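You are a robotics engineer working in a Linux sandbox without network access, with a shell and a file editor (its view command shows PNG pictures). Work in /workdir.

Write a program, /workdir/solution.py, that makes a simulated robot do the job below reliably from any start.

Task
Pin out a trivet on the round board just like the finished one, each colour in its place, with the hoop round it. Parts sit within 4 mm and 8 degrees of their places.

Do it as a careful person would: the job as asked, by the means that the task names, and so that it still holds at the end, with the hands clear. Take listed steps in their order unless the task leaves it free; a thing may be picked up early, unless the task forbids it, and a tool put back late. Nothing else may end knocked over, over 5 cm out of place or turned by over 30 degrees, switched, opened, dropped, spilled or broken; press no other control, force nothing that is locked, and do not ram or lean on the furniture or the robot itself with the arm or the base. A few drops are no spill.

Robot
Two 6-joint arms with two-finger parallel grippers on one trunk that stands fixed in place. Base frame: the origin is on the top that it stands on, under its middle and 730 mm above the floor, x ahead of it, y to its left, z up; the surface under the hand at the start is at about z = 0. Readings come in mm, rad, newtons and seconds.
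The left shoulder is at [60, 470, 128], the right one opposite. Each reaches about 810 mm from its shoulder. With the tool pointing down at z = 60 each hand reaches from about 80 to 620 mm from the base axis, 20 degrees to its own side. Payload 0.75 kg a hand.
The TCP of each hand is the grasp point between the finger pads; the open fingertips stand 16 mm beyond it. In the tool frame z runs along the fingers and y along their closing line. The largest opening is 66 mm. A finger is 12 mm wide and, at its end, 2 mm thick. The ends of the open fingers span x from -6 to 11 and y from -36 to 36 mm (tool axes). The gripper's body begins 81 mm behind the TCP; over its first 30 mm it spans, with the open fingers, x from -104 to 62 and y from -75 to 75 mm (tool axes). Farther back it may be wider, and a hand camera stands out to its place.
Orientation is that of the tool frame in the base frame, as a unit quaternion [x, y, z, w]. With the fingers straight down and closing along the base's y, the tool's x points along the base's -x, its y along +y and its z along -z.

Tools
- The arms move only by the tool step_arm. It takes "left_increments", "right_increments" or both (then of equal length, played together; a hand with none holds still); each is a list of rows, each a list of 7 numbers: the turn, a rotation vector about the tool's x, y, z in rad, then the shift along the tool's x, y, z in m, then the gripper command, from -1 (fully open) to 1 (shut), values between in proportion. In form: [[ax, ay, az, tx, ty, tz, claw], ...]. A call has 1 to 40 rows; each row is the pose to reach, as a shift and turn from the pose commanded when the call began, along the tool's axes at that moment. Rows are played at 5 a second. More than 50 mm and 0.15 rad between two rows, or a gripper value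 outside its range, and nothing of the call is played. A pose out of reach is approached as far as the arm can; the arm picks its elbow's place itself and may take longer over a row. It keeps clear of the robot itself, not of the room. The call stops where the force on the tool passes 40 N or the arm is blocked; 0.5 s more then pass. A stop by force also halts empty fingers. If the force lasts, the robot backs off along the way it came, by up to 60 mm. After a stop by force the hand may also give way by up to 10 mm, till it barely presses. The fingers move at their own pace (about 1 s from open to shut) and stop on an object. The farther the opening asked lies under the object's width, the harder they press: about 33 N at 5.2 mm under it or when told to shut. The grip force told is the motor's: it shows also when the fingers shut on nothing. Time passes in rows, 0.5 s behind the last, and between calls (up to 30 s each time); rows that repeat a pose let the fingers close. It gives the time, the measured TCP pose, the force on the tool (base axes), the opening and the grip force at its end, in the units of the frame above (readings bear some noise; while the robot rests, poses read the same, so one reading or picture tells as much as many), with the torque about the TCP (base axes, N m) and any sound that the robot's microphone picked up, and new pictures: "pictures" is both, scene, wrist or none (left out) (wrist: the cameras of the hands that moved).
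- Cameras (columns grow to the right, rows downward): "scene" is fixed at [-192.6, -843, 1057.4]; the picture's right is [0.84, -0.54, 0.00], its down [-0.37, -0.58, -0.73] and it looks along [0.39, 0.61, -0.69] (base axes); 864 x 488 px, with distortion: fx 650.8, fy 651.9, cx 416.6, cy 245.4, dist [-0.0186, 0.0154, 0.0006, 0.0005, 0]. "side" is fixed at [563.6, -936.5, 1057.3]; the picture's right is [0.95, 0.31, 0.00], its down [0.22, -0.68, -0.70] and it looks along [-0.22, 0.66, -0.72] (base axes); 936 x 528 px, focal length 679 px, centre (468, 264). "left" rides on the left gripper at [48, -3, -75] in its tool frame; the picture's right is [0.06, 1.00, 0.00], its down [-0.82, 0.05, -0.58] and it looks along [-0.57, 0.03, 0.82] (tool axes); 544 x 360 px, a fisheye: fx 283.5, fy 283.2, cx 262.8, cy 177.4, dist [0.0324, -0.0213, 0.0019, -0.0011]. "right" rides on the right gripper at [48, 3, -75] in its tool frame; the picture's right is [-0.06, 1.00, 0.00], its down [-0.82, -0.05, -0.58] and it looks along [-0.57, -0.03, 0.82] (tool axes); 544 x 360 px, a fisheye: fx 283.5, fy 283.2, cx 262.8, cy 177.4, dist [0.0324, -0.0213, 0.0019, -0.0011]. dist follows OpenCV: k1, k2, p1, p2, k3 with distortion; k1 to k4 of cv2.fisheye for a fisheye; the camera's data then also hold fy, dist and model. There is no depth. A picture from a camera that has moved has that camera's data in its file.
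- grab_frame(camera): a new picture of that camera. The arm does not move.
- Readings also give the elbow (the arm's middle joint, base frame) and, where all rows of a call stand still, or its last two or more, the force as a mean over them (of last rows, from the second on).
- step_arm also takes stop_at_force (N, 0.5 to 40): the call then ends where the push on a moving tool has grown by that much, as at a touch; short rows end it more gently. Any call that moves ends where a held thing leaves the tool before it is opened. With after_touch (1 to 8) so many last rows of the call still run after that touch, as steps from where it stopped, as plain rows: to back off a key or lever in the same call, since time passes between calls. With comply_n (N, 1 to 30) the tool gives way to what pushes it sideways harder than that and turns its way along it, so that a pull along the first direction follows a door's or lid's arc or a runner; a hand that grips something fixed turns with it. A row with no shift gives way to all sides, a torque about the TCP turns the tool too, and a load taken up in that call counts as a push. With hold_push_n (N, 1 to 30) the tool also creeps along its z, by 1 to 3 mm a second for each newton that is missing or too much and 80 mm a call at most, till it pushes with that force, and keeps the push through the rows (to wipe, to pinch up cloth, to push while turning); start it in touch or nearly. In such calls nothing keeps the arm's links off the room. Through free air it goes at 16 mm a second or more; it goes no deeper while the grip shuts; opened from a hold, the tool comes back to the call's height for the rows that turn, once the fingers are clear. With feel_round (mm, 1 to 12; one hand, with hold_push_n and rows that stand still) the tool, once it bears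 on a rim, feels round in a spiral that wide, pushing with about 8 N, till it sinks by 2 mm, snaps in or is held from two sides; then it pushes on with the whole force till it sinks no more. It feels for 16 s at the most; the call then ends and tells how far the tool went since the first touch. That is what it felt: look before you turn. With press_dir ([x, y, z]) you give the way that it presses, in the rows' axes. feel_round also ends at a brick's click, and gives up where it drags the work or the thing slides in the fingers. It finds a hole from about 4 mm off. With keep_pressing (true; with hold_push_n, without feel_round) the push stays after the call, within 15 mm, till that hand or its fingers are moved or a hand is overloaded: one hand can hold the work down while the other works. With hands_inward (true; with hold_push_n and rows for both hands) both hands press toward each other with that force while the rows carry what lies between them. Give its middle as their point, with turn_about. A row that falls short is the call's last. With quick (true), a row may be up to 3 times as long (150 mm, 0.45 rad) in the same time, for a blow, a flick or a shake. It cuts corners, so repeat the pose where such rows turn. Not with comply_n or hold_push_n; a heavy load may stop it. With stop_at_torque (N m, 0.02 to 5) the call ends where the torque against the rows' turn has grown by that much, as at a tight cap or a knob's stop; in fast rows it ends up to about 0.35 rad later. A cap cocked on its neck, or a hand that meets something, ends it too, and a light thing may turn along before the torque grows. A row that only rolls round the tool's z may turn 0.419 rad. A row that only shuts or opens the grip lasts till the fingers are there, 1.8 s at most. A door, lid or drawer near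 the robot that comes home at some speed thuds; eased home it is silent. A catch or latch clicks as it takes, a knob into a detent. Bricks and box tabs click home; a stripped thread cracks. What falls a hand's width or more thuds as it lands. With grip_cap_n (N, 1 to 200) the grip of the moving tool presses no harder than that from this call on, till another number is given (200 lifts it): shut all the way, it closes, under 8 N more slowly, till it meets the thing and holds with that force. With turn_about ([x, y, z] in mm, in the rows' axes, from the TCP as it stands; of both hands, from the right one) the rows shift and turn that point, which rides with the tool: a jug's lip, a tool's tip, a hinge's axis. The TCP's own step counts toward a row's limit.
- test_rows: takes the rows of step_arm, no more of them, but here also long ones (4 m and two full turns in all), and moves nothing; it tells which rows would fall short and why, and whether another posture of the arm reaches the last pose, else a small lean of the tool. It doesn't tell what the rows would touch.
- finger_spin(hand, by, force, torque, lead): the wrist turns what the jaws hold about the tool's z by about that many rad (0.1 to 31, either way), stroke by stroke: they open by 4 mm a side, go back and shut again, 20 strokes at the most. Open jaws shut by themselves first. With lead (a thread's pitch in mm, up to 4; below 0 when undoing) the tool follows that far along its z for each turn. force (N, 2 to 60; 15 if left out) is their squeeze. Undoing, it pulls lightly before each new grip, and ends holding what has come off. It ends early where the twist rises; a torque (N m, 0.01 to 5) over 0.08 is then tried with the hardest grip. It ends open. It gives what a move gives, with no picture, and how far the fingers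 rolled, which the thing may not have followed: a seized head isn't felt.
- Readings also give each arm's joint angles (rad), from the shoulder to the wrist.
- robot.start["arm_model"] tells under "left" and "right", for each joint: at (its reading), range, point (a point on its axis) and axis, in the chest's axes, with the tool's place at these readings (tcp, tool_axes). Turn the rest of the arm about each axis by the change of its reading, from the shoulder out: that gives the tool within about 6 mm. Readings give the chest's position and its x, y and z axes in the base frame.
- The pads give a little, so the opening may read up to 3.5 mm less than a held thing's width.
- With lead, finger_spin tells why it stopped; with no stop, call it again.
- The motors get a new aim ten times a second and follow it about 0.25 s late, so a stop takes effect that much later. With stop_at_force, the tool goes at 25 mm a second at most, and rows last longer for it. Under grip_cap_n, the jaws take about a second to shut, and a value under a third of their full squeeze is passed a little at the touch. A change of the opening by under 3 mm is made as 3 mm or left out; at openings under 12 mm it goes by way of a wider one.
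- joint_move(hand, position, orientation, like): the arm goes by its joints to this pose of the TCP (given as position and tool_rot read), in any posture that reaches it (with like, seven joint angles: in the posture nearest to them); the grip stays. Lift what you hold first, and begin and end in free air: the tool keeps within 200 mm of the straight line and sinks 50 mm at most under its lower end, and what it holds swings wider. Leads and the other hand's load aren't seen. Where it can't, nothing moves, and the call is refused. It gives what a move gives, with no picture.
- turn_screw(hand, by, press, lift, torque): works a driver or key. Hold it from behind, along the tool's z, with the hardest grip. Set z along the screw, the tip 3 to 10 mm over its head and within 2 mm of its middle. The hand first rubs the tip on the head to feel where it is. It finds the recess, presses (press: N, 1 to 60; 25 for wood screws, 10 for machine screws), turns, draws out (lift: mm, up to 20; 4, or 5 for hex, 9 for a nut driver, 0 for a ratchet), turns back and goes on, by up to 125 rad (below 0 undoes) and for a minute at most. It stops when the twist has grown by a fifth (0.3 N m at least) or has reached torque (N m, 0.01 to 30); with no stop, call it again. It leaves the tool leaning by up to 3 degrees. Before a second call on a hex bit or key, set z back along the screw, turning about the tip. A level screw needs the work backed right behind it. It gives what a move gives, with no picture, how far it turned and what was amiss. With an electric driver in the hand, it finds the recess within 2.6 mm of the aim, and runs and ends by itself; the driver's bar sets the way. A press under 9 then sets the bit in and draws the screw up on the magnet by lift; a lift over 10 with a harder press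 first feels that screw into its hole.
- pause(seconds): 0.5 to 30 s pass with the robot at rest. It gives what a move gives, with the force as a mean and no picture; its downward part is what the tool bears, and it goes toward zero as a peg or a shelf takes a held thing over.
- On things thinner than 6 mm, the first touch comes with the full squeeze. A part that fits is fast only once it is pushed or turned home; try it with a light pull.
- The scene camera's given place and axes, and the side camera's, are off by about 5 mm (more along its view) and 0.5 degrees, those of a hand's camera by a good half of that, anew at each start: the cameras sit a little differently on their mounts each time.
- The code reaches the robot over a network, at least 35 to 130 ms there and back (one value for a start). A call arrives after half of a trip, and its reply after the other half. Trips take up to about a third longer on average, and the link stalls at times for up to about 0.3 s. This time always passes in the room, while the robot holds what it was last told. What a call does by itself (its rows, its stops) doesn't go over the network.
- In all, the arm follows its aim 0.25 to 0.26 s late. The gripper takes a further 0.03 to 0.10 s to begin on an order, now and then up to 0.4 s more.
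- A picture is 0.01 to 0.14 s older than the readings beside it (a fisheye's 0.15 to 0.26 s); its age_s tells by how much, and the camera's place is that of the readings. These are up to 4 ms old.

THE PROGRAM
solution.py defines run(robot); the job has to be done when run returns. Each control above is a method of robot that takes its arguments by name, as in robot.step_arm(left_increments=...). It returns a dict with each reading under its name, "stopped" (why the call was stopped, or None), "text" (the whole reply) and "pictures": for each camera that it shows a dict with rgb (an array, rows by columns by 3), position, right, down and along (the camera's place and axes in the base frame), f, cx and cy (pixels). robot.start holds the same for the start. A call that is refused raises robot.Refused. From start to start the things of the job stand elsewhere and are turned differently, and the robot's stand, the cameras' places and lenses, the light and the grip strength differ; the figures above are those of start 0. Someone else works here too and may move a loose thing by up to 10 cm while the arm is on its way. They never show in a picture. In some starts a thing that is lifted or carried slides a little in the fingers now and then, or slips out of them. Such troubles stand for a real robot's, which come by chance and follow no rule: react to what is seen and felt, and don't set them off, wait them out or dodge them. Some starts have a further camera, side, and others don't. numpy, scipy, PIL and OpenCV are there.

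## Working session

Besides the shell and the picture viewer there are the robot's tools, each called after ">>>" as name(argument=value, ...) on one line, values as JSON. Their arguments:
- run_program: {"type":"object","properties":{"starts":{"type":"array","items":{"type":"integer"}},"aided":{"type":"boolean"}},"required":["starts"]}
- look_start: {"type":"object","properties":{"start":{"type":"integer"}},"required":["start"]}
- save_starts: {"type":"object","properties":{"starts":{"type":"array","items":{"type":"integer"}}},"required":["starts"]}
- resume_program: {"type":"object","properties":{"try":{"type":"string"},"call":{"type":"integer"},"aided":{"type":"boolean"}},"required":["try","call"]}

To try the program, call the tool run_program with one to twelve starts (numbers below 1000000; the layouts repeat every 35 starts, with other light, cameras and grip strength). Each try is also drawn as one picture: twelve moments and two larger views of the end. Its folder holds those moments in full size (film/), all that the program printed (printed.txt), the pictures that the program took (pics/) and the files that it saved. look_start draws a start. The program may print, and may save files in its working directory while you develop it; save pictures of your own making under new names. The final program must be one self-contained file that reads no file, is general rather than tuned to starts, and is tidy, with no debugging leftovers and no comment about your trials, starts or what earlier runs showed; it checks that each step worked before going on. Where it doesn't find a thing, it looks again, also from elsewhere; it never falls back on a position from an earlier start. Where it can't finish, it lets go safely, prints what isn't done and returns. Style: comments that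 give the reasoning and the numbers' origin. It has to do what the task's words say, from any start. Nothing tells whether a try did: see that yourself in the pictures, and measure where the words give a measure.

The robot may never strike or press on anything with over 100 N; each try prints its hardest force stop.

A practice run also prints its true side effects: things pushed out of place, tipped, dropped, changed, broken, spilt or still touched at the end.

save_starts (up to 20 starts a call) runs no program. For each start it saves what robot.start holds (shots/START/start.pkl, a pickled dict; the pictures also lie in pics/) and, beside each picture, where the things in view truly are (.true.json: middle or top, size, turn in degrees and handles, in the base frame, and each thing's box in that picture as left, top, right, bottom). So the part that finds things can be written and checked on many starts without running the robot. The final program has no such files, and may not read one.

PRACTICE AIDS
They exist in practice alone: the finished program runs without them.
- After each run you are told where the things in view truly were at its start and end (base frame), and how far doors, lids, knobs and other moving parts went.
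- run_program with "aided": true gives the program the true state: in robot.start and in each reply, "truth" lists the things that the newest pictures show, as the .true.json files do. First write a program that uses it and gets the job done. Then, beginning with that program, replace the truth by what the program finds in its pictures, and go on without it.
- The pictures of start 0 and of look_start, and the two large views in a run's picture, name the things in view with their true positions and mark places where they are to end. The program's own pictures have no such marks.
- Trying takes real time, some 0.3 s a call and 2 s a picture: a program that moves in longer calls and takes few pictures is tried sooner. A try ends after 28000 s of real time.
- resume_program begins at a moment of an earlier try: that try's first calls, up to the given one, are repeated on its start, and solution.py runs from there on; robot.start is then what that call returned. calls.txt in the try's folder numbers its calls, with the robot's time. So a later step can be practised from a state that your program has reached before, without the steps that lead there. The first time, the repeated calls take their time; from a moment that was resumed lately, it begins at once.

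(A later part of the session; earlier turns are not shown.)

>>> run_program(starts=[631,660,655,701,730,710,726,713,719,720,706,716], aided=true)

```text
start 631: the program crashed; ended at 3364 s after 900 calls; force stops 0; side effects: none; picture: runs/017_start631/film.png
truly, at the start (base frame, mm): striped rosette middle [398.0, 344.0, 25.0], turned 90.0 degrees; cream rosette middle [222.0, 344.0, 25.0], turned 90.0 degrees; red rosette middle [222.0, 256.0, 25.0], turned 90.0 degrees; black rosette middle [310.0, 388.0, 25.0], turned 90.0 degrees; cream rosette middle [398.0, 256.0, 25.0], turned 90.0 degrees; red rosette middle [310.0, 300.0, 25.0], turned 90.0 degrees; black rosette middle [310.0, 212.0, 25.0], turned 90.0 degrees; green bead middle [403.0, -1.0, 8.0], turned -21.0 degrees; cream bead middle [92.0, -291.0, 8.0], turned -75.0 degrees; green bead middle [63.0, 96.0, 8.0], turned 24.0 degrees; cream bead middle [89.0, -144.0, 8.0], turned 151.0 degrees; green bead middle [58.0, -339.0, 8.0], turned 76.0 degrees; cream bead middle [170.0, -69.0, 8.0], turned 31.0 degrees; striped border hoop middle [399.0, -262.0, 8.0], turned 15.0 degrees; narrow openwork band middle [340.0, -720.0, 15.0], turned -90.0 degrees; black lantern band middle [165.0, -715.0, 15.0], turned -90.0 degrees
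truly, at the end (base frame, mm): striped rosette middle [281.0, 40.0, 21.0], turned 54.0 degrees; cream rosette middle [280.0, 97.0, 21.0], turned 141.0 degrees; red rosette middle [231.0, 69.0, 21.0], turned 77.0 degrees; black rosette middle [230.0, 11.0, 21.0], turned 43.0 degrees; cream rosette middle [290.0, 11.0, 26.0], turned 50.0 degrees; red rosette middle [330.0, 12.0, 21.0], turned 58.0 degrees; black rosette middle [329.0, 68.0, 21.0], turned 79.0 degrees; green bead middle [318.0, 105.0, 26.0], turned -36.0 degrees; cream bead middle [242.0, -26.0, 26.0], turned -89.0 degrees; green bead middle [205.0, 40.0, 26.0], turned -48.0 degrees; cream bead middle [242.0, 106.0, 26.0], turned -161.0 degrees; green bead middle [318.0, -25.0, 26.0], turned -41.0 degrees; cream bead middle [356.0, 39.0, 26.0], turned 72.0 degrees; striped border hoop middle [399.0, -262.0, 8.0], turned 15.0 degrees; finished trivet middle [565.0, 20.0, 114.0], turned -84.0 degrees
No cream rosette was found.
No cream rosette was found.
Trying again for the cream bead: the cream bead is no longer where it was.
No cream rosette was found.
Trying again for the cream rosette: no hand can get at the cream rosette.
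Trying again for the cream rosette: no hand can get at the cream rosette.
Traceback (most recent call last):
  File "solution.py", line 1992, in run
    try: _run(_tap)
         ~~~~^^^^^^
  File "solution.py", line 1915, in run
    job.work()
    ~~~~~~~~^^
  File "solution.py", line 1907, in work
    self.fill(seat)
    ~~~~~~~~~^^^^^^
  File "solution.py", line 1966, in g
    r=f(*a,**k); after(r,pre,*a,**k); return r
  File "solution.py", line 1867, in fill
    part = self.locate(seat)
  File "solution.py", line 1824, in locate
    part = self.inspect(hint)
  File "solution.py", line 1966, in g
    r=f(*a,**k); after(r,pre,*a,**k); return r
  File "solution.py", line 1382, in inspect
    for view in itertools.islice(self.views_of(hint.centre, 300 if hint.kind is HOOP else 175), 3):
                ~~~~~~~~~~~~~~~~^^^^^^^^^^^^^^^^^^^^^^^^^^^^^^^^^^^^^^^^^^^^^^^^^^^^^^^^^^^^^^^^^^
  File "solution.py", line 1333, in views_of
    yield self.travel(arm, q)
          ~~~~~~~~~~~^^^^^^^^
  File "solution.py", line 1966, in g
    r=f(*a,**k); after(r,pre,*a,**k); return r
  File "solution.py", line 1306, in travel
    return arm.follow(path, look=True)
           ~~~~~~~~~~^^^^^^^^^^^^^^^^^
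  File "solution.py", line 408, in follow
    view = self.play(aims, look)
  File "solution.py", line 332, in play
    reply = self.robot.step_arm(**{self.side + "_increments": rows}, **options)
  File "solution.py", line 1946, in call
    if len(s.log)>MAXCALLS: raise SystemError('dev abort')
                            ^^^^^^^^^^^^^^^^^^^^^^^^^^^^^^
SystemError: dev abort

start 660: the program ran to its end; ended at 876 s after 338 calls; force stops 0; side effects: none; picture: runs/017_start660/film.png
truly, at the start (base frame, mm): striped rosette middle [398.0, 344.0, 25.0], turned 90.0 degrees; cream rosette middle [222.0, 344.0, 25.0], turned 90.0 degrees; red rosette middle [222.0, 256.0, 25.0], turned 91.0 degrees; black rosette middle [311.0, 388.0, 25.0], turned 90.0 degrees; cream rosette middle [398.0, 256.0, 25.0], turned 90.0 degrees; red rosette middle [310.0, 300.0, 25.0], turned 90.0 degrees; black rosette middle [310.0, 212.0, 25.0], turned 90.0 degrees; green bead middle [277.0, -136.0, 8.0], turned -68.0 degrees; cream bead middle [96.0, 41.0, 8.0], turned 71.0 degrees; green bead middle [307.0, -368.0, 8.0], turned 49.0 degrees; cream bead middle [130.0, -361.0, 8.0], turned 74.0 degrees; green bead middle [351.0, -76.0, 8.0], turned 67.0 degrees; cream bead middle [116.0, -267.0, 8.0], turned -5.0 degrees; striped border hoop middle [457.0, -305.0, 8.0], turned 164.0 degrees; finished trivet middle [495.0, 4.0, 114.0], turned -82.0 degrees
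truly, at the end (base frame, mm): striped rosette middle [280.0, 40.0, 21.0], turned 50.0 degrees; cream rosette middle [281.0, -17.0, 21.0], turned 107.0 degrees; red rosette middle [230.0, 68.0, 21.0], turned 74.0 degrees; black rosette middle [230.0, 12.0, 21.0], turned 43.0 degrees; cream rosette middle [280.0, 98.0, 21.0], turned 73.0 degrees; red rosette middle [329.0, 11.0, 21.0], turned 46.0 degrees; black rosette middle [330.0, 69.0, 21.0], turned 96.0 degrees; green bead middle [205.0, 40.0, 26.0], turned -50.0 degrees; cream bead middle [355.0, 40.0, 26.0], turned -62.0 degrees; green bead middle [317.0, -25.0, 26.0], turned 78.0 degrees; cream bead middle [243.0, -25.0, 26.0], turned 137.0 degrees; green bead middle [318.0, 105.0, 26.0], turned 41.0 degrees; cream bead middle [242.0, 105.0, 26.0], turned -51.0 degrees; striped border hoop middle [280.0, 40.0, 26.0], turned -149.0 degrees; black lantern band middle [165.0, -715.0, 15.0], turned -90.0 degrees; narrow openwork band middle [340.0, -720.0, 15.0], turned -90.0 degrees
The trivet is pinned out, with the hoop round it.

start 655: the program ran to its end; ended at 917 s after 347 calls; force stops 0; side effects: none; picture: runs/017_start655/film.png
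truly, at the start (base frame, mm): striped rosette middle [348.0, 344.0, 25.0], turned 90.0 degrees; cream rosette middle [172.0, 344.0, 25.0], turned 90.0 degrees; red rosette middle [172.0, 256.0, 25.0], turned 90.0 degrees; black rosette middle [260.0, 388.0, 25.0], turned 90.0 degrees; cream rosette middle [348.0, 256.0, 25.0], turned 90.0 degrees; red rosette middle [260.0, 300.0, 25.0], turned 90.0 degrees; black rosette middle [260.0, 212.0, 25.0], turned 90.0 degrees; green bead middle [129.0, -46.0, 8.0], turned -44.0 degrees; cream bead middle [-35.0, -329.0, 8.0], turned -37.0 degrees; green bead middle [93.0, 46.0, 8.0], turned -58.0 degrees; cream bead middle [-19.0, -215.0, 8.0], turned 74.0 degrees; green bead middle [79.0, -37.0, 8.0], turned 109.0 degrees; cream bead middle [53.0, -205.0, 8.0], turned -125.0 degrees; striped border hoop middle [332.0, -306.0, 8.0], turned 36.0 degrees; narrow openwork band middle [290.0, -720.0, 15.0], turned -90.0 degrees; black lantern band middle [115.0, -715.0, 15.0], turned -90.0 degrees
truly, at the end (base frame, mm): striped rosette middle [230.0, 40.0, 21.0], turned 43.0 degrees; cream rosette middle [230.0, -18.0, 21.0], turned 88.0 degrees; red rosette middle [180.0, 68.0, 21.0], turned 80.0 degrees; black rosette middle [180.0, 12.0, 21.0], turned 37.0 degrees; cream rosette middle [230.0, 98.0, 21.0], turned 80.0 degrees; red rosette middle [279.0, 11.0, 21.0], turned 61.0 degrees; black rosette middle [279.0, 68.0, 21.0], turned 84.0 degrees; green bead middle [154.0, 40.0, 26.0], turned 24.0 degrees; cream bead middle [192.0, -26.0, 26.0], turned -103.0 degrees; green bead middle [268.0, 105.0, 26.0], turned -105.0 degrees; cream bead middle [192.0, 105.0, 26.0], turned 77.0 degrees; green bead middle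 [268.0, -25.0, 26.0], turned -98.0 degrees; cream bead middle [305.0, 40.0, 26.0], turned -151.0 degrees; striped border hoop middle [229.0, 40.0, 26.0], turned 72.0 degrees; narrow openwork band middle [290.0, -720.0, 15.0], turned -90.0 degrees; black lantern band middle [115.0, -715.0, 15.0], turned -90.0 degrees
The trivet is pinned out, with the hoop round it.

start 701: the program ran to its end; ended at 970 s after 354 calls; force stops 0; side effects: none; picture: runs/017_start701/film.png
truly, at the start (base frame, mm): striped rosette middle [398.0, 344.0, 25.0], turned 90.0 degrees; cream rosette middle [222.0, 344.0, 25.0], turned 90.0 degrees; red rosette middle [222.0, 256.0, 25.0], turned 90.0 degrees; black rosette middle [310.0, 388.0, 25.0], turned 90.0 degrees; cream rosette middle [398.0, 256.0, 25.0], turned 90.0 degrees; red rosette middle [310.0, 300.0, 25.0], turned 90.0 degrees; black rosette middle [310.0, 212.0, 25.0], turned 90.0 degrees; green bead middle [403.0, -1.0, 8.0], turned -21.0 degrees; cream bead middle [92.0, -291.0, 8.0], turned -75.0 degrees; green bead middle [63.0, 96.0, 8.0], turned 24.0 degrees; cream bead middle [89.0, -144.0, 8.0], turned 151.0 degrees; green bead middle [58.0, -339.0, 8.0], turned 76.0 degrees; cream bead middle [170.0, -69.0, 8.0], turned 31.0 degrees; striped border hoop middle [399.0, -262.0, 8.0], turned 15.0 degrees; narrow openwork band middle [340.0, -720.0, 15.0], turned -90.0 degrees; black lantern band middle [165.0, -715.0, 15.0], turned -90.0 degrees
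truly, at the end (base frame, mm): striped rosette middle [281.0, 40.0, 21.0], turned 47.0 degrees; cream rosette middle [280.0, -17.0, 21.0], turned 82.0 degrees; red rosette middle [231.0, 69.0, 21.0], turned 73.0 degrees; black rosette middle [231.0, 11.0, 21.0], turned 41.0 degrees; cream rosette middle [280.0, 98.0, 21.0], turned 69.0 degrees; red rosette middle [330.0, 11.0, 21.0], turned 54.0 degrees; black rosette middle [329.0, 69.0, 21.0], turned 79.0 degrees; green bead middle [318.0, 106.0, 26.0], turned -38.0 degrees; cream bead middle [242.0, -25.0, 26.0], turned -82.0 degrees; green bead middle [204.0, 40.0, 26.0], turned -61.0 degrees; cream bead middle [242.0, 105.0, 26.0], turned 132.0 degrees; green bead middle [317.0, -25.0, 26.0], turned 136.0 degrees; cream bead middle [356.0, 40.0, 26.0], turned 65.0 degrees; striped border hoop middle [280.0, 39.0, 26.0], turned 73.0 degrees; black lantern band middle [165.0, -715.0, 15.0], turned -90.0 degrees; narrow openwork band middle [340.0, -720.0, 15.0], turned -90.0 degrees
Trying again for the cream bead: the cream bead is no longer where it was.
The trivet is pinned out, with the hoop round it.

start 730: the program ran to its end; ended at 905 s after 350 calls; force stops 0; side effects: none; picture: runs/017_start730/film.png
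truly, at the start (base frame, mm): striped rosette middle [398.0, 344.0, 25.0], turned 90.0 degrees; cream rosette middle [222.0, 344.0, 25.0], turned 90.0 degrees; red rosette middle [222.0, 256.0, 25.0], turned 91.0 degrees; black rosette middle [311.0, 388.0, 25.0], turned 90.0 degrees; cream rosette middle [398.0, 256.0, 25.0], turned 90.0 degrees; red rosette middle [310.0, 300.0, 25.0], turned 90.0 degrees; black rosette middle [310.0, 212.0, 25.0], turned 90.0 degrees; green bead middle [277.0, -136.0, 8.0], turned -68.0 degrees; cream bead middle [96.0, 41.0, 8.0], turned 70.0 degrees; green bead middle [307.0, -368.0, 8.0], turned 49.0 degrees; cream bead middle [130.0, -361.0, 8.0], turned 74.0 degrees; green bead middle [351.0, -77.0, 8.0], turned 67.0 degrees; cream bead middle [116.0, -267.0, 8.0], turned -5.0 degrees; striped border hoop middle [457.0, -305.0, 8.0], turned 164.0 degrees; finished trivet middle [495.0, 4.0, 114.0], turned -82.0 degrees
truly, at the end (base frame, mm): striped rosette middle [280.0, 39.0, 21.0], turned 44.0 degrees; cream rosette middle [280.0, -17.0, 21.0], turned 110.0 degrees; red rosette middle [231.0, 69.0, 21.0], turned 72.0 degrees; black rosette middle [230.0, 12.0, 21.0], turned 43.0 degrees; cream rosette middle [280.0, 97.0, 21.0], turned 79.0 degrees; red rosette middle [330.0, 11.0, 21.0], turned 51.0 degrees; black rosette middle [330.0, 68.0, 21.0], turned 106.0 degrees; green bead middle [205.0, 39.0, 26.0], turned -61.0 degrees; cream bead middle [355.0, 39.0, 26.0], turned -47.0 degrees; green bead middle [317.0, -26.0, 26.0], turned 75.0 degrees; cream bead middle [243.0, -25.0, 26.0], turned 154.0 degrees; green bead middle [318.0, 105.0, 26.0], turned 85.0 degrees; cream bead middle [242.0, 105.0, 26.0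], turned -69.0 degrees; striped border hoop middle [280.0, 38.0, 26.0], turned -140.0 degrees; black lantern band middle [165.0, -715.0, 15.0], turned -90.0 degrees; narrow openwork band middle [340.0, -720.0, 15.0], turned -90.0 degrees
The trivet is pinned out, with the hoop round it.

start 710: the program ran to its end; ended at 953 s after 350 calls; force stops 0; side effects: none; picture: runs/017_start710/film.png
truly, at the start (base frame, mm): striped rosette middle [398.0, 344.0, 25.0], turned 90.0 degrees; cream rosette middle [222.0, 344.0, 25.0], turned 90.0 degrees; red rosette middle [222.0, 256.0, 25.0], turned 90.0 degrees; black rosette middle [310.0, 388.0, 25.0], turned 90.0 degrees; cream rosette middle [398.0, 256.0, 25.0], turned 90.0 degrees; red rosette middle [310.0, 300.0, 25.0], turned 90.0 degrees; black rosette middle [310.0, 212.0, 25.0], turned 90.0 degrees; green bead middle [42.0, -168.0, 8.0], turned -174.0 degrees; cream bead middle [112.0, -137.0, 8.0], turned 103.0 degrees; green bead middle [139.0, -362.0, 8.0], turned 60.0 degrees; cream bead middle [392.0, -362.0, 8.0], turned -62.0 degrees; green bead middle [194.0, -123.0, 18.0], turned 174.0 degrees; cream bead middle [128.0, -318.0, 8.0], turned -66.0 degrees; striped border hoop middle [339.0, -175.0, 8.0], turned 87.0 degrees; finished trivet middle [585.0, 33.0, 114.0], turned -80.0 degrees
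truly, at the end (base frame, mm): striped rosette middle [280.0, 40.0, 21.0], turned 50.0 degrees; cream rosette middle [280.0, -17.0, 21.0], turned 81.0 degrees; red rosette middle [230.0, 69.0, 21.0], turned 80.0 degrees; black rosette middle [230.0, 11.0, 21.0], turned 37.0 degrees; cream rosette middle [280.0, 98.0, 21.0], turned 67.0 degrees; red rosette middle [330.0, 12.0, 21.0], turned 60.0 degrees; black rosette middle [330.0, 69.0, 21.0], turned 76.0 degrees; green bead middle [204.0, 40.0, 26.0], turned -160.0 degrees; cream bead middle [356.0, 40.0, 26.0], turned 74.0 degrees; green bead middle [318.0, -25.0, 26.0], turned -20.0 degrees; cream bead middle [242.0, -25.0, 26.0], turned -6.0 degrees; green bead middle [317.0, 105.0, 26.0], turned -141.0 degrees; cream bead middle [243.0, 105.0, 26.0], turned 171.0 degrees; striped border hoop middle [280.0, 39.0, 26.0], turned 138.0 degrees; black lantern band middle [165.0, -715.0, 15.0], turned -90.0 degrees; narrow openwork band middle [340.0, -720.0, 15.0], turned -90.0 degrees
Trying again for the cream bead: the cream bead is no longer where it was.
The trivet is pinned out, with the hoop round it.

start 726: the program ran to its end; ended at 887 s after 320 calls; force stops 0; side effects: none; picture: runs/017_start726/film.png
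truly, at the start (base frame, mm): striped rosette middle [398.0, 344.0, 25.0], turned 90.0 degrees; cream rosette middle [222.0, 344.0, 25.0], turned 90.0 degrees; red rosette middle [222.0, 256.0, 25.0], turned 90.0 degrees; black rosette middle [310.0, 388.0, 25.0], turned 90.0 degrees; cream rosette middle [398.0, 256.0, 25.0], turned 90.0 degrees; red rosette middle [310.0, 300.0, 25.0], turned 90.0 degrees; black rosette middle [310.0, 212.0, 25.0], turned 90.0 degrees; green bead middle [370.0, -101.0, 8.0], turned -138.0 degrees; cream bead middle [175.0, -49.0, 8.0], turned 69.0 degrees; green bead middle [149.0, 74.0, 8.0], turned 90.0 degrees; cream bead middle [429.0, -5.0, 8.0], turned -93.0 degrees; green bead middle [92.0, -18.0, 8.0], turned 110.0 degrees; cream bead middle [179.0, -409.0, 8.0], turned -156.0 degrees; striped border hoop middle [464.0, -247.0, 8.0], turned -168.0 degrees; narrow openwork band middle [340.0, -720.0, 15.0], turned -90.0 degrees; black lantern band middle [165.0, -715.0, 15.0], turned -90.0 degrees
truly, at the end (base frame, mm): striped rosette middle [281.0, 40.0, 21.0], turned 49.0 degrees; cream rosette middle [280.0, -17.0, 21.0], turned 79.0 degrees; red rosette middle [231.0, 69.0, 21.0], turned 79.0 degrees; black rosette middle [230.0, 12.0, 21.0], turned 42.0 degrees; cream rosette middle [279.0, 97.0, 21.0], turned 78.0 degrees; red rosette middle [329.0, 11.0, 21.0], turned 53.0 degrees; black rosette middle [330.0, 68.0, 21.0], turned 83.0 degrees; green bead middle [318.0, -25.0, 26.0], turned -137.0 degrees; cream bead middle [242.0, 105.0, 26.0], turned 39.0 degrees; green bead middle [317.0, 105.0, 26.0], turned 105.0 degrees; cream bead middle [355.0, 40.0, 26.0], turned -111.0 degrees; green bead middle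 [205.0, 40.0, 26.0], turned 59.0 degrees; cream bead middle [242.0, -25.0, 26.0], turned -157.0 degrees; striped border hoop middle [280.0, 39.0, 26.0], turned -96.0 degrees; black lantern band middle [165.0, -715.0, 15.0], turned -90.0 degrees; narrow openwork band middle [340.0, -720.0, 15.0], turned -90.0 degrees
Trying again for the cream bead: the cream bead is no longer where it was.
The trivet is pinned out, with the hoop round it.

start 713: the program ran to its end; ended at 965 s after 390 calls; force stops 0; side effects: none; picture: runs/017_start713/film.png
truly, at the start (base frame, mm): striped rosette middle [398.0, 344.0, 25.0], turned 90.0 degrees; cream rosette middle [222.0, 344.0, 25.0], turned 90.0 degrees; red rosette middle [222.0, 256.0, 25.0], turned 90.0 degrees; black rosette middle [310.0, 388.0, 25.0], turned 90.0 degrees; cream rosette middle [398.0, 256.0, 25.0], turned 90.0 degrees; red rosette middle [310.0, 300.0, 25.0], turned 90.0 degrees; black rosette middle [310.0, 212.0, 25.0], turned 90.0 degrees; green bead middle [398.0, -344.0, 8.0], turned 5.0 degrees; cream bead middle [204.0, -54.0, 8.0], turned 26.0 degrees; green bead middle [86.0, 108.0, 8.0], turned 35.0 degrees; cream bead middle [426.0, -35.0, 8.0], turned 118.0 degrees; green bead middle [57.0, -123.0, 8.0], turned 81.0 degrees; cream bead middle [166.0, -381.0, 8.0], turned -13.0 degrees; striped border hoop middle [341.0, -200.0, 8.0], turned 86.0 degrees; narrow openwork band middle [340.0, -720.0, 15.0], turned -90.0 degrees; black lantern band middle [165.0, -715.0, 15.0], turned -90.0 degrees
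truly, at the end (base frame, mm): striped rosette middle [280.0, 40.0, 21.0], turned 49.0 degrees; cream rosette middle [280.0, -17.0, 21.0], turned 135.0 degrees; red rosette middle [230.0, 69.0, 21.0], turned 82.0 degrees; black rosette middle [230.0, 12.0, 21.0], turned 42.0 degrees; cream rosette middle [280.0, 98.0, 21.0], turned 77.0 degrees; red rosette middle [329.0, 11.0, 21.0], turned 57.0 degrees; black rosette middle [330.0, 68.0, 21.0], turned 78.0 degrees; green bead middle [318.0, -26.0, 26.0], turned 49.0 degrees; cream bead middle [242.0, 105.0, 26.0], turned 93.0 degrees; green bead middle [318.0, 105.0, 26.0], turned 154.0 degrees; cream bead middle [356.0, 40.0, 26.0], turned 143.0 degrees; green bead middle [205.0, 40.0, 26.0], turned 80.0 degrees; cream bead middle [242.0, -25.0, 26.0], turned 77.0 degrees; striped border hoop middle [281.0, 39.0, 26.0], turned 139.0 degrees; black lantern band middle [165.0, -715.0, 15.0], turned -90.0 degrees; narrow openwork band middle [340.0, -720.0, 15.0], turned -90.0 degrees
Trying again for the cream rosette: the cream rosette does not show in the fingers.
The trivet is pinned out, with the hoop round it.

start 719: the program ran to its end; ended at 221 s after 59 calls; force stops 0; side effects: none; picture: runs/017_start719/film.png
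truly, at the start (base frame, mm): striped rosette middle [398.0, 344.0, 25.0], turned 90.0 degrees; cream rosette middle [222.0, 344.0, 25.0], turned 90.0 degrees; red rosette middle [222.0, 256.0, 25.0], turned 90.0 degrees; black rosette middle [310.0, 388.0, 25.0], turned 90.0 degrees; cream rosette middle [398.0, 256.0, 25.0], turned 90.0 degrees; red rosette middle [310.0, 300.0, 25.0], turned 90.0 degrees; black rosette middle [310.0, 212.0, 25.0], turned 90.0 degrees; green bead middle [105.0, -206.0, 8.0], turned -88.0 degrees; cream bead middle [132.0, -75.0, 8.0], turned 148.0 degrees; green bead middle [75.0, -40.0, 8.0], turned -164.0 degrees; cream bead middle [279.0, -314.0, 8.0], turned 74.0 degrees; green bead middle [197.0, -424.0, 8.0], turned 177.0 degrees; cream bead middle [346.0, -380.0, 8.0], turned 133.0 degrees; striped border hoop middle [331.0, -184.0, 8.0], turned -97.0 degrees; finished trivet middle [572.0, 45.0, 114.0], turned -74.0 degrees
truly, at the end (base frame, mm): striped rosette middle [398.0, 344.0, 25.0], turned 90.0 degrees; cream rosette middle [222.0, 344.0, 25.0], turned 90.0 degrees; red rosette middle [222.0, 256.0, 25.0], turned 90.0 degrees; black rosette middle [310.0, 388.0, 25.0], turned 90.0 degrees; cream rosette middle [398.0, 256.0, 25.0], turned 90.0 degrees; red rosette middle [310.0, 300.0, 25.0], turned 90.0 degrees; black rosette middle [310.0, 212.0, 25.0], turned 90.0 degrees; green bead middle [105.0, -206.0, 8.0], turned -88.0 degrees; cream bead middle [132.0, -75.0, 8.0], turned 148.0 degrees; green bead middle [75.0, -40.0, 8.0], turned -164.0 degrees; cream bead middle [279.0, -314.0, 8.0], turned 74.0 degrees; green bead middle [197.0, -424.0, 8.0], turned 177.0 degrees; cream bead middle [346.0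, -380.0, 8.0], turned 133.0 degrees; striped border hoop middle [331.0, -184.0, 8.0], turned -97.0 degrees; black lantern band middle [165.0, -715.0, 15.0], turned -90.0 degrees; narrow openwork band middle [340.0, -720.0, 15.0], turned -90.0 degrees
Stopping: the finished trivet's colours could not be read.
Not done: no part has been placed.

start 720: the program ran to its end; ended at 900 s after 325 calls; force stops 0; side effects: none; picture: runs/017_start720/film.png
truly, at the start (base frame, mm): striped rosette middle [399.0, 344.0, 25.0], turned 87.0 degrees; cream rosette middle [222.0, 344.0, 25.0], turned 90.0 degrees; red rosette middle [222.0, 256.0, 25.0], turned 90.0 degrees; black rosette middle [310.0, 388.0, 25.0], turned 90.0 degrees; cream rosette middle [398.0, 256.0, 25.0], turned 90.0 degrees; red rosette middle [310.0, 300.0, 25.0], turned 90.0 degrees; black rosette middle [310.0, 212.0, 25.0], turned 90.0 degrees; green bead middle [91.0, -9.0, 8.0], turned -131.0 degrees; cream bead middle [105.0, -299.0, 8.0], turned 56.0 degrees; green bead middle [174.0, -51.0, 8.0], turned 51.0 degrees; cream bead middle [208.0, -308.0, 18.0], turned 162.0 degrees; green bead middle [250.0, -390.0, 8.0], turned 53.0 degrees; cream bead middle [315.0, -127.0, 8.0], turned -110.0 degrees; striped border hoop middle [400.0, -287.0, 8.0], turned -14.0 degrees; narrow openwork band middle [340.0, -720.0, 15.0], turned -90.0 degrees; black lantern band middle [165.0, -715.0, 15.0], turned -90.0 degrees
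truly, at the end (base frame, mm): striped rosette middle [280.0, 39.0, 21.0], turned 49.0 degrees; cream rosette middle [280.0, -17.0, 21.0], turned 88.0 degrees; red rosette middle [230.0, 69.0, 21.0], turned 61.0 degrees; black rosette middle [230.0, 11.0, 21.0], turned 36.0 degrees; cream rosette middle [280.0, 97.0, 21.0], turned 69.0 degrees; red rosette middle [330.0, 12.0, 21.0], turned 59.0 degrees; black rosette middle [330.0, 68.0, 21.0], turned 100.0 degrees; green bead middle [204.0, 40.0, 26.0], turned -149.0 degrees; cream bead middle [242.0, -25.0, 26.0], turned 52.0 degrees; green bead middle [318.0, 105.0, 26.0], turned 84.0 degrees; cream bead middle [243.0, 105.0, 26.0], turned 151.0 degrees; green bead middle [317.0, -25.0, 26.0], turned 134.0 degrees; cream bead middle [356.0, 40.0, 26.0], turned -101.0 degrees; striped border hoop middle [280.0, 40.0, 26.0], turned 67.0 degrees; narrow openwork band middle [340.0, -720.0, 15.0], turned -90.0 degrees; black lantern band middle [165.0, -715.0, 15.0], turned -90.0 degrees
The trivet is pinned out, with the hoop round it.

start 706: the program ran to its end; ended at 887 s after 328 calls; force stops 0; side effects: none; picture: runs/017_start706/film.png
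truly, at the start (base frame, mm): striped rosette middle [398.0, 344.0, 25.0], turned 90.0 degrees; cream rosette middle [222.0, 344.0, 25.0], turned 90.0 degrees; red rosette middle [222.0, 255.0, 25.0], turned 77.0 degrees; black rosette middle [310.0, 388.0, 25.0], turned 90.0 degrees; cream rosette middle [398.0, 256.0, 25.0], turned 90.0 degrees; red rosette middle [310.0, 300.0, 25.0], turned 90.0 degrees; black rosette middle [310.0, 212.0, 25.0], turned 90.0 degrees; green bead middle [68.0, -75.0, 8.0], turned 59.0 degrees; cream bead middle [275.0, -174.0, 8.0], turned 138.0 degrees; green bead middle [189.0, -257.0, 18.0], turned 129.0 degrees; cream bead middle [399.0, 13.0, 8.0], turned 161.0 degrees; green bead middle [152.0, -107.0, 8.0], turned -164.0 degrees; cream bead middle [135.0, -312.0, 8.0], turned -78.0 degrees; striped border hoop middle [447.0, -265.0, 8.0], turned -141.0 degrees; finished trivet middle [575.0, 105.0, 114.0], turned -82.0 degrees
truly, at the end (base frame, mm): striped rosette middle [280.0, 40.0, 21.0], turned 48.0 degrees; cream rosette middle [280.0, -17.0, 21.0], turned 87.0 degrees; red rosette middle [230.0, 69.0, 21.0], turned 68.0 degrees; black rosette middle [231.0, 12.0, 21.0], turned 33.0 degrees; cream rosette middle [280.0, 97.0, 21.0], turned 81.0 degrees; red rosette middle [330.0, 12.0, 21.0], turned 61.0 degrees; black rosette middle [329.0, 69.0, 21.0], turned 80.0 degrees; green bead middle [205.0, 40.0, 26.0], turned -9.0 degrees; cream bead middle [242.0, 105.0, 26.0], turned 126.0 degrees; green bead middle [318.0, -25.0, 26.0], turned 158.0 degrees; cream bead middle [355.0, 41.0, 26.0], turned 109.0 degrees; green bead middle [318.0, 105.0, 26.0], turned -137.0 degrees; cream bead middle [242.0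, -25.0, 26.0], turned -79.0 degrees; striped border hoop middle [281.0, 41.0, 26.0], turned -74.0 degrees; narrow openwork band middle [340.0, -720.0, 15.0], turned -90.0 degrees; black lantern band middle [165.0, -715.0, 15.0], turned -90.0 degrees
Trying again for the cream bead: the cream bead is no longer where it was.
The trivet is pinned out, with the hoop round it.

start 716: the program ran to its end; ended at 857 s after 347 calls; force stops 0; side effects: none; picture: runs/017_start716/film.png
truly, at the start (base frame, mm): striped rosette middle [398.0, 344.0, 25.0], turned 90.0 degrees; cream rosette middle [223.0, 343.0, 25.0], turned 89.0 degrees; red rosette middle [222.0, 256.0, 25.0], turned 90.0 degrees; black rosette middle [310.0, 388.0, 25.0], turned 90.0 degrees; cream rosette middle [398.0, 256.0, 25.0], turned 75.0 degrees; red rosette middle [310.0, 300.0, 25.0], turned 90.0 degrees; black rosette middle [310.0, 212.0, 25.0], turned 90.0 degrees; green bead middle [385.0, 102.0, 8.0], turned -113.0 degrees; cream bead middle [148.0, -124.0, 8.0], turned -60.0 degrees; green bead middle [103.0, -313.0, 8.0], turned 173.0 degrees; cream bead middle [324.0, -112.0, 8.0], turned -127.0 degrees; green bead middle [260.0, -125.0, 8.0], turned 129.0 degrees; cream bead middle [55.0, -132.0, 8.0], turned 71.0 degrees; striped border hoop middle [419.0, -355.0, 8.0], turned -151.0 degrees; finished trivet middle [503.0, -80.0, 114.0], turned -95.0 degrees
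truly, at the end (base frame, mm): striped rosette middle [280.0, 40.0, 21.0], turned 44.0 degrees; cream rosette middle [280.0, -18.0, 21.0], turned 80.0 degrees; red rosette middle [230.0, 68.0, 21.0], turned 62.0 degrees; black rosette middle [230.0, 12.0, 21.0], turned 36.0 degrees; cream rosette middle [281.0, 97.0, 21.0], turned 62.0 degrees; red rosette middle [330.0, 11.0, 21.0], turned 41.0 degrees; black rosette middle [330.0, 68.0, 21.0], turned 77.0 degrees; green bead middle [318.0, 105.0, 26.0], turned 141.0 degrees; cream bead middle [242.0, 106.0, 26.0], turned -62.0 degrees; green bead middle [318.0, -25.0, 26.0], turned 145.0 degrees; cream bead middle [355.0, 40.0, 26.0], turned -123.0 degrees; green bead middle [205.0, 39.0, 26.0], turned 179.0 degrees; cream bead middle [242.0, -25.0, 26.0], turned 73.0 degrees; striped border hoop middle [281.0, 41.0, 26.0], turned -103.0 degrees; narrow openwork band middle [340.0, -720.0, 15.0], turned -90.0 degrees; black lantern band middle [165.0, -715.0, 15.0], turned -90.0 degrees
The trivet is pinned out, with the hoop round it.
```

```bash
cd /workdir; ls; wc -l src/*.py; ls runs | tail -30
```

```text
__pycache__
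bak
cache
dev
pics
runs
shots
solution.py
src
start0
t.png
   188 src/p1_base.py
   273 src/p2_arm.py
   198 src/p3_board.py
   353 src/p4_parts.py
   136 src/p5_room.py
   338 src/p6_bench.py
   443 src/p7_job.py
  1929 total
015_start588
015_start591
015_start592
015_start594
015_start613
015_start625
016_start631
016_start639
016_start640
016_start647
016_start653
016_start655
016_start656
016_start660
016_start661
016_start663
016_start682
016_start688
017_start631
017_start655
017_start660
017_start701
017_start706
017_start710
017_start713
017_start716
017_start719
017_start720
017_start726
017_start730
```

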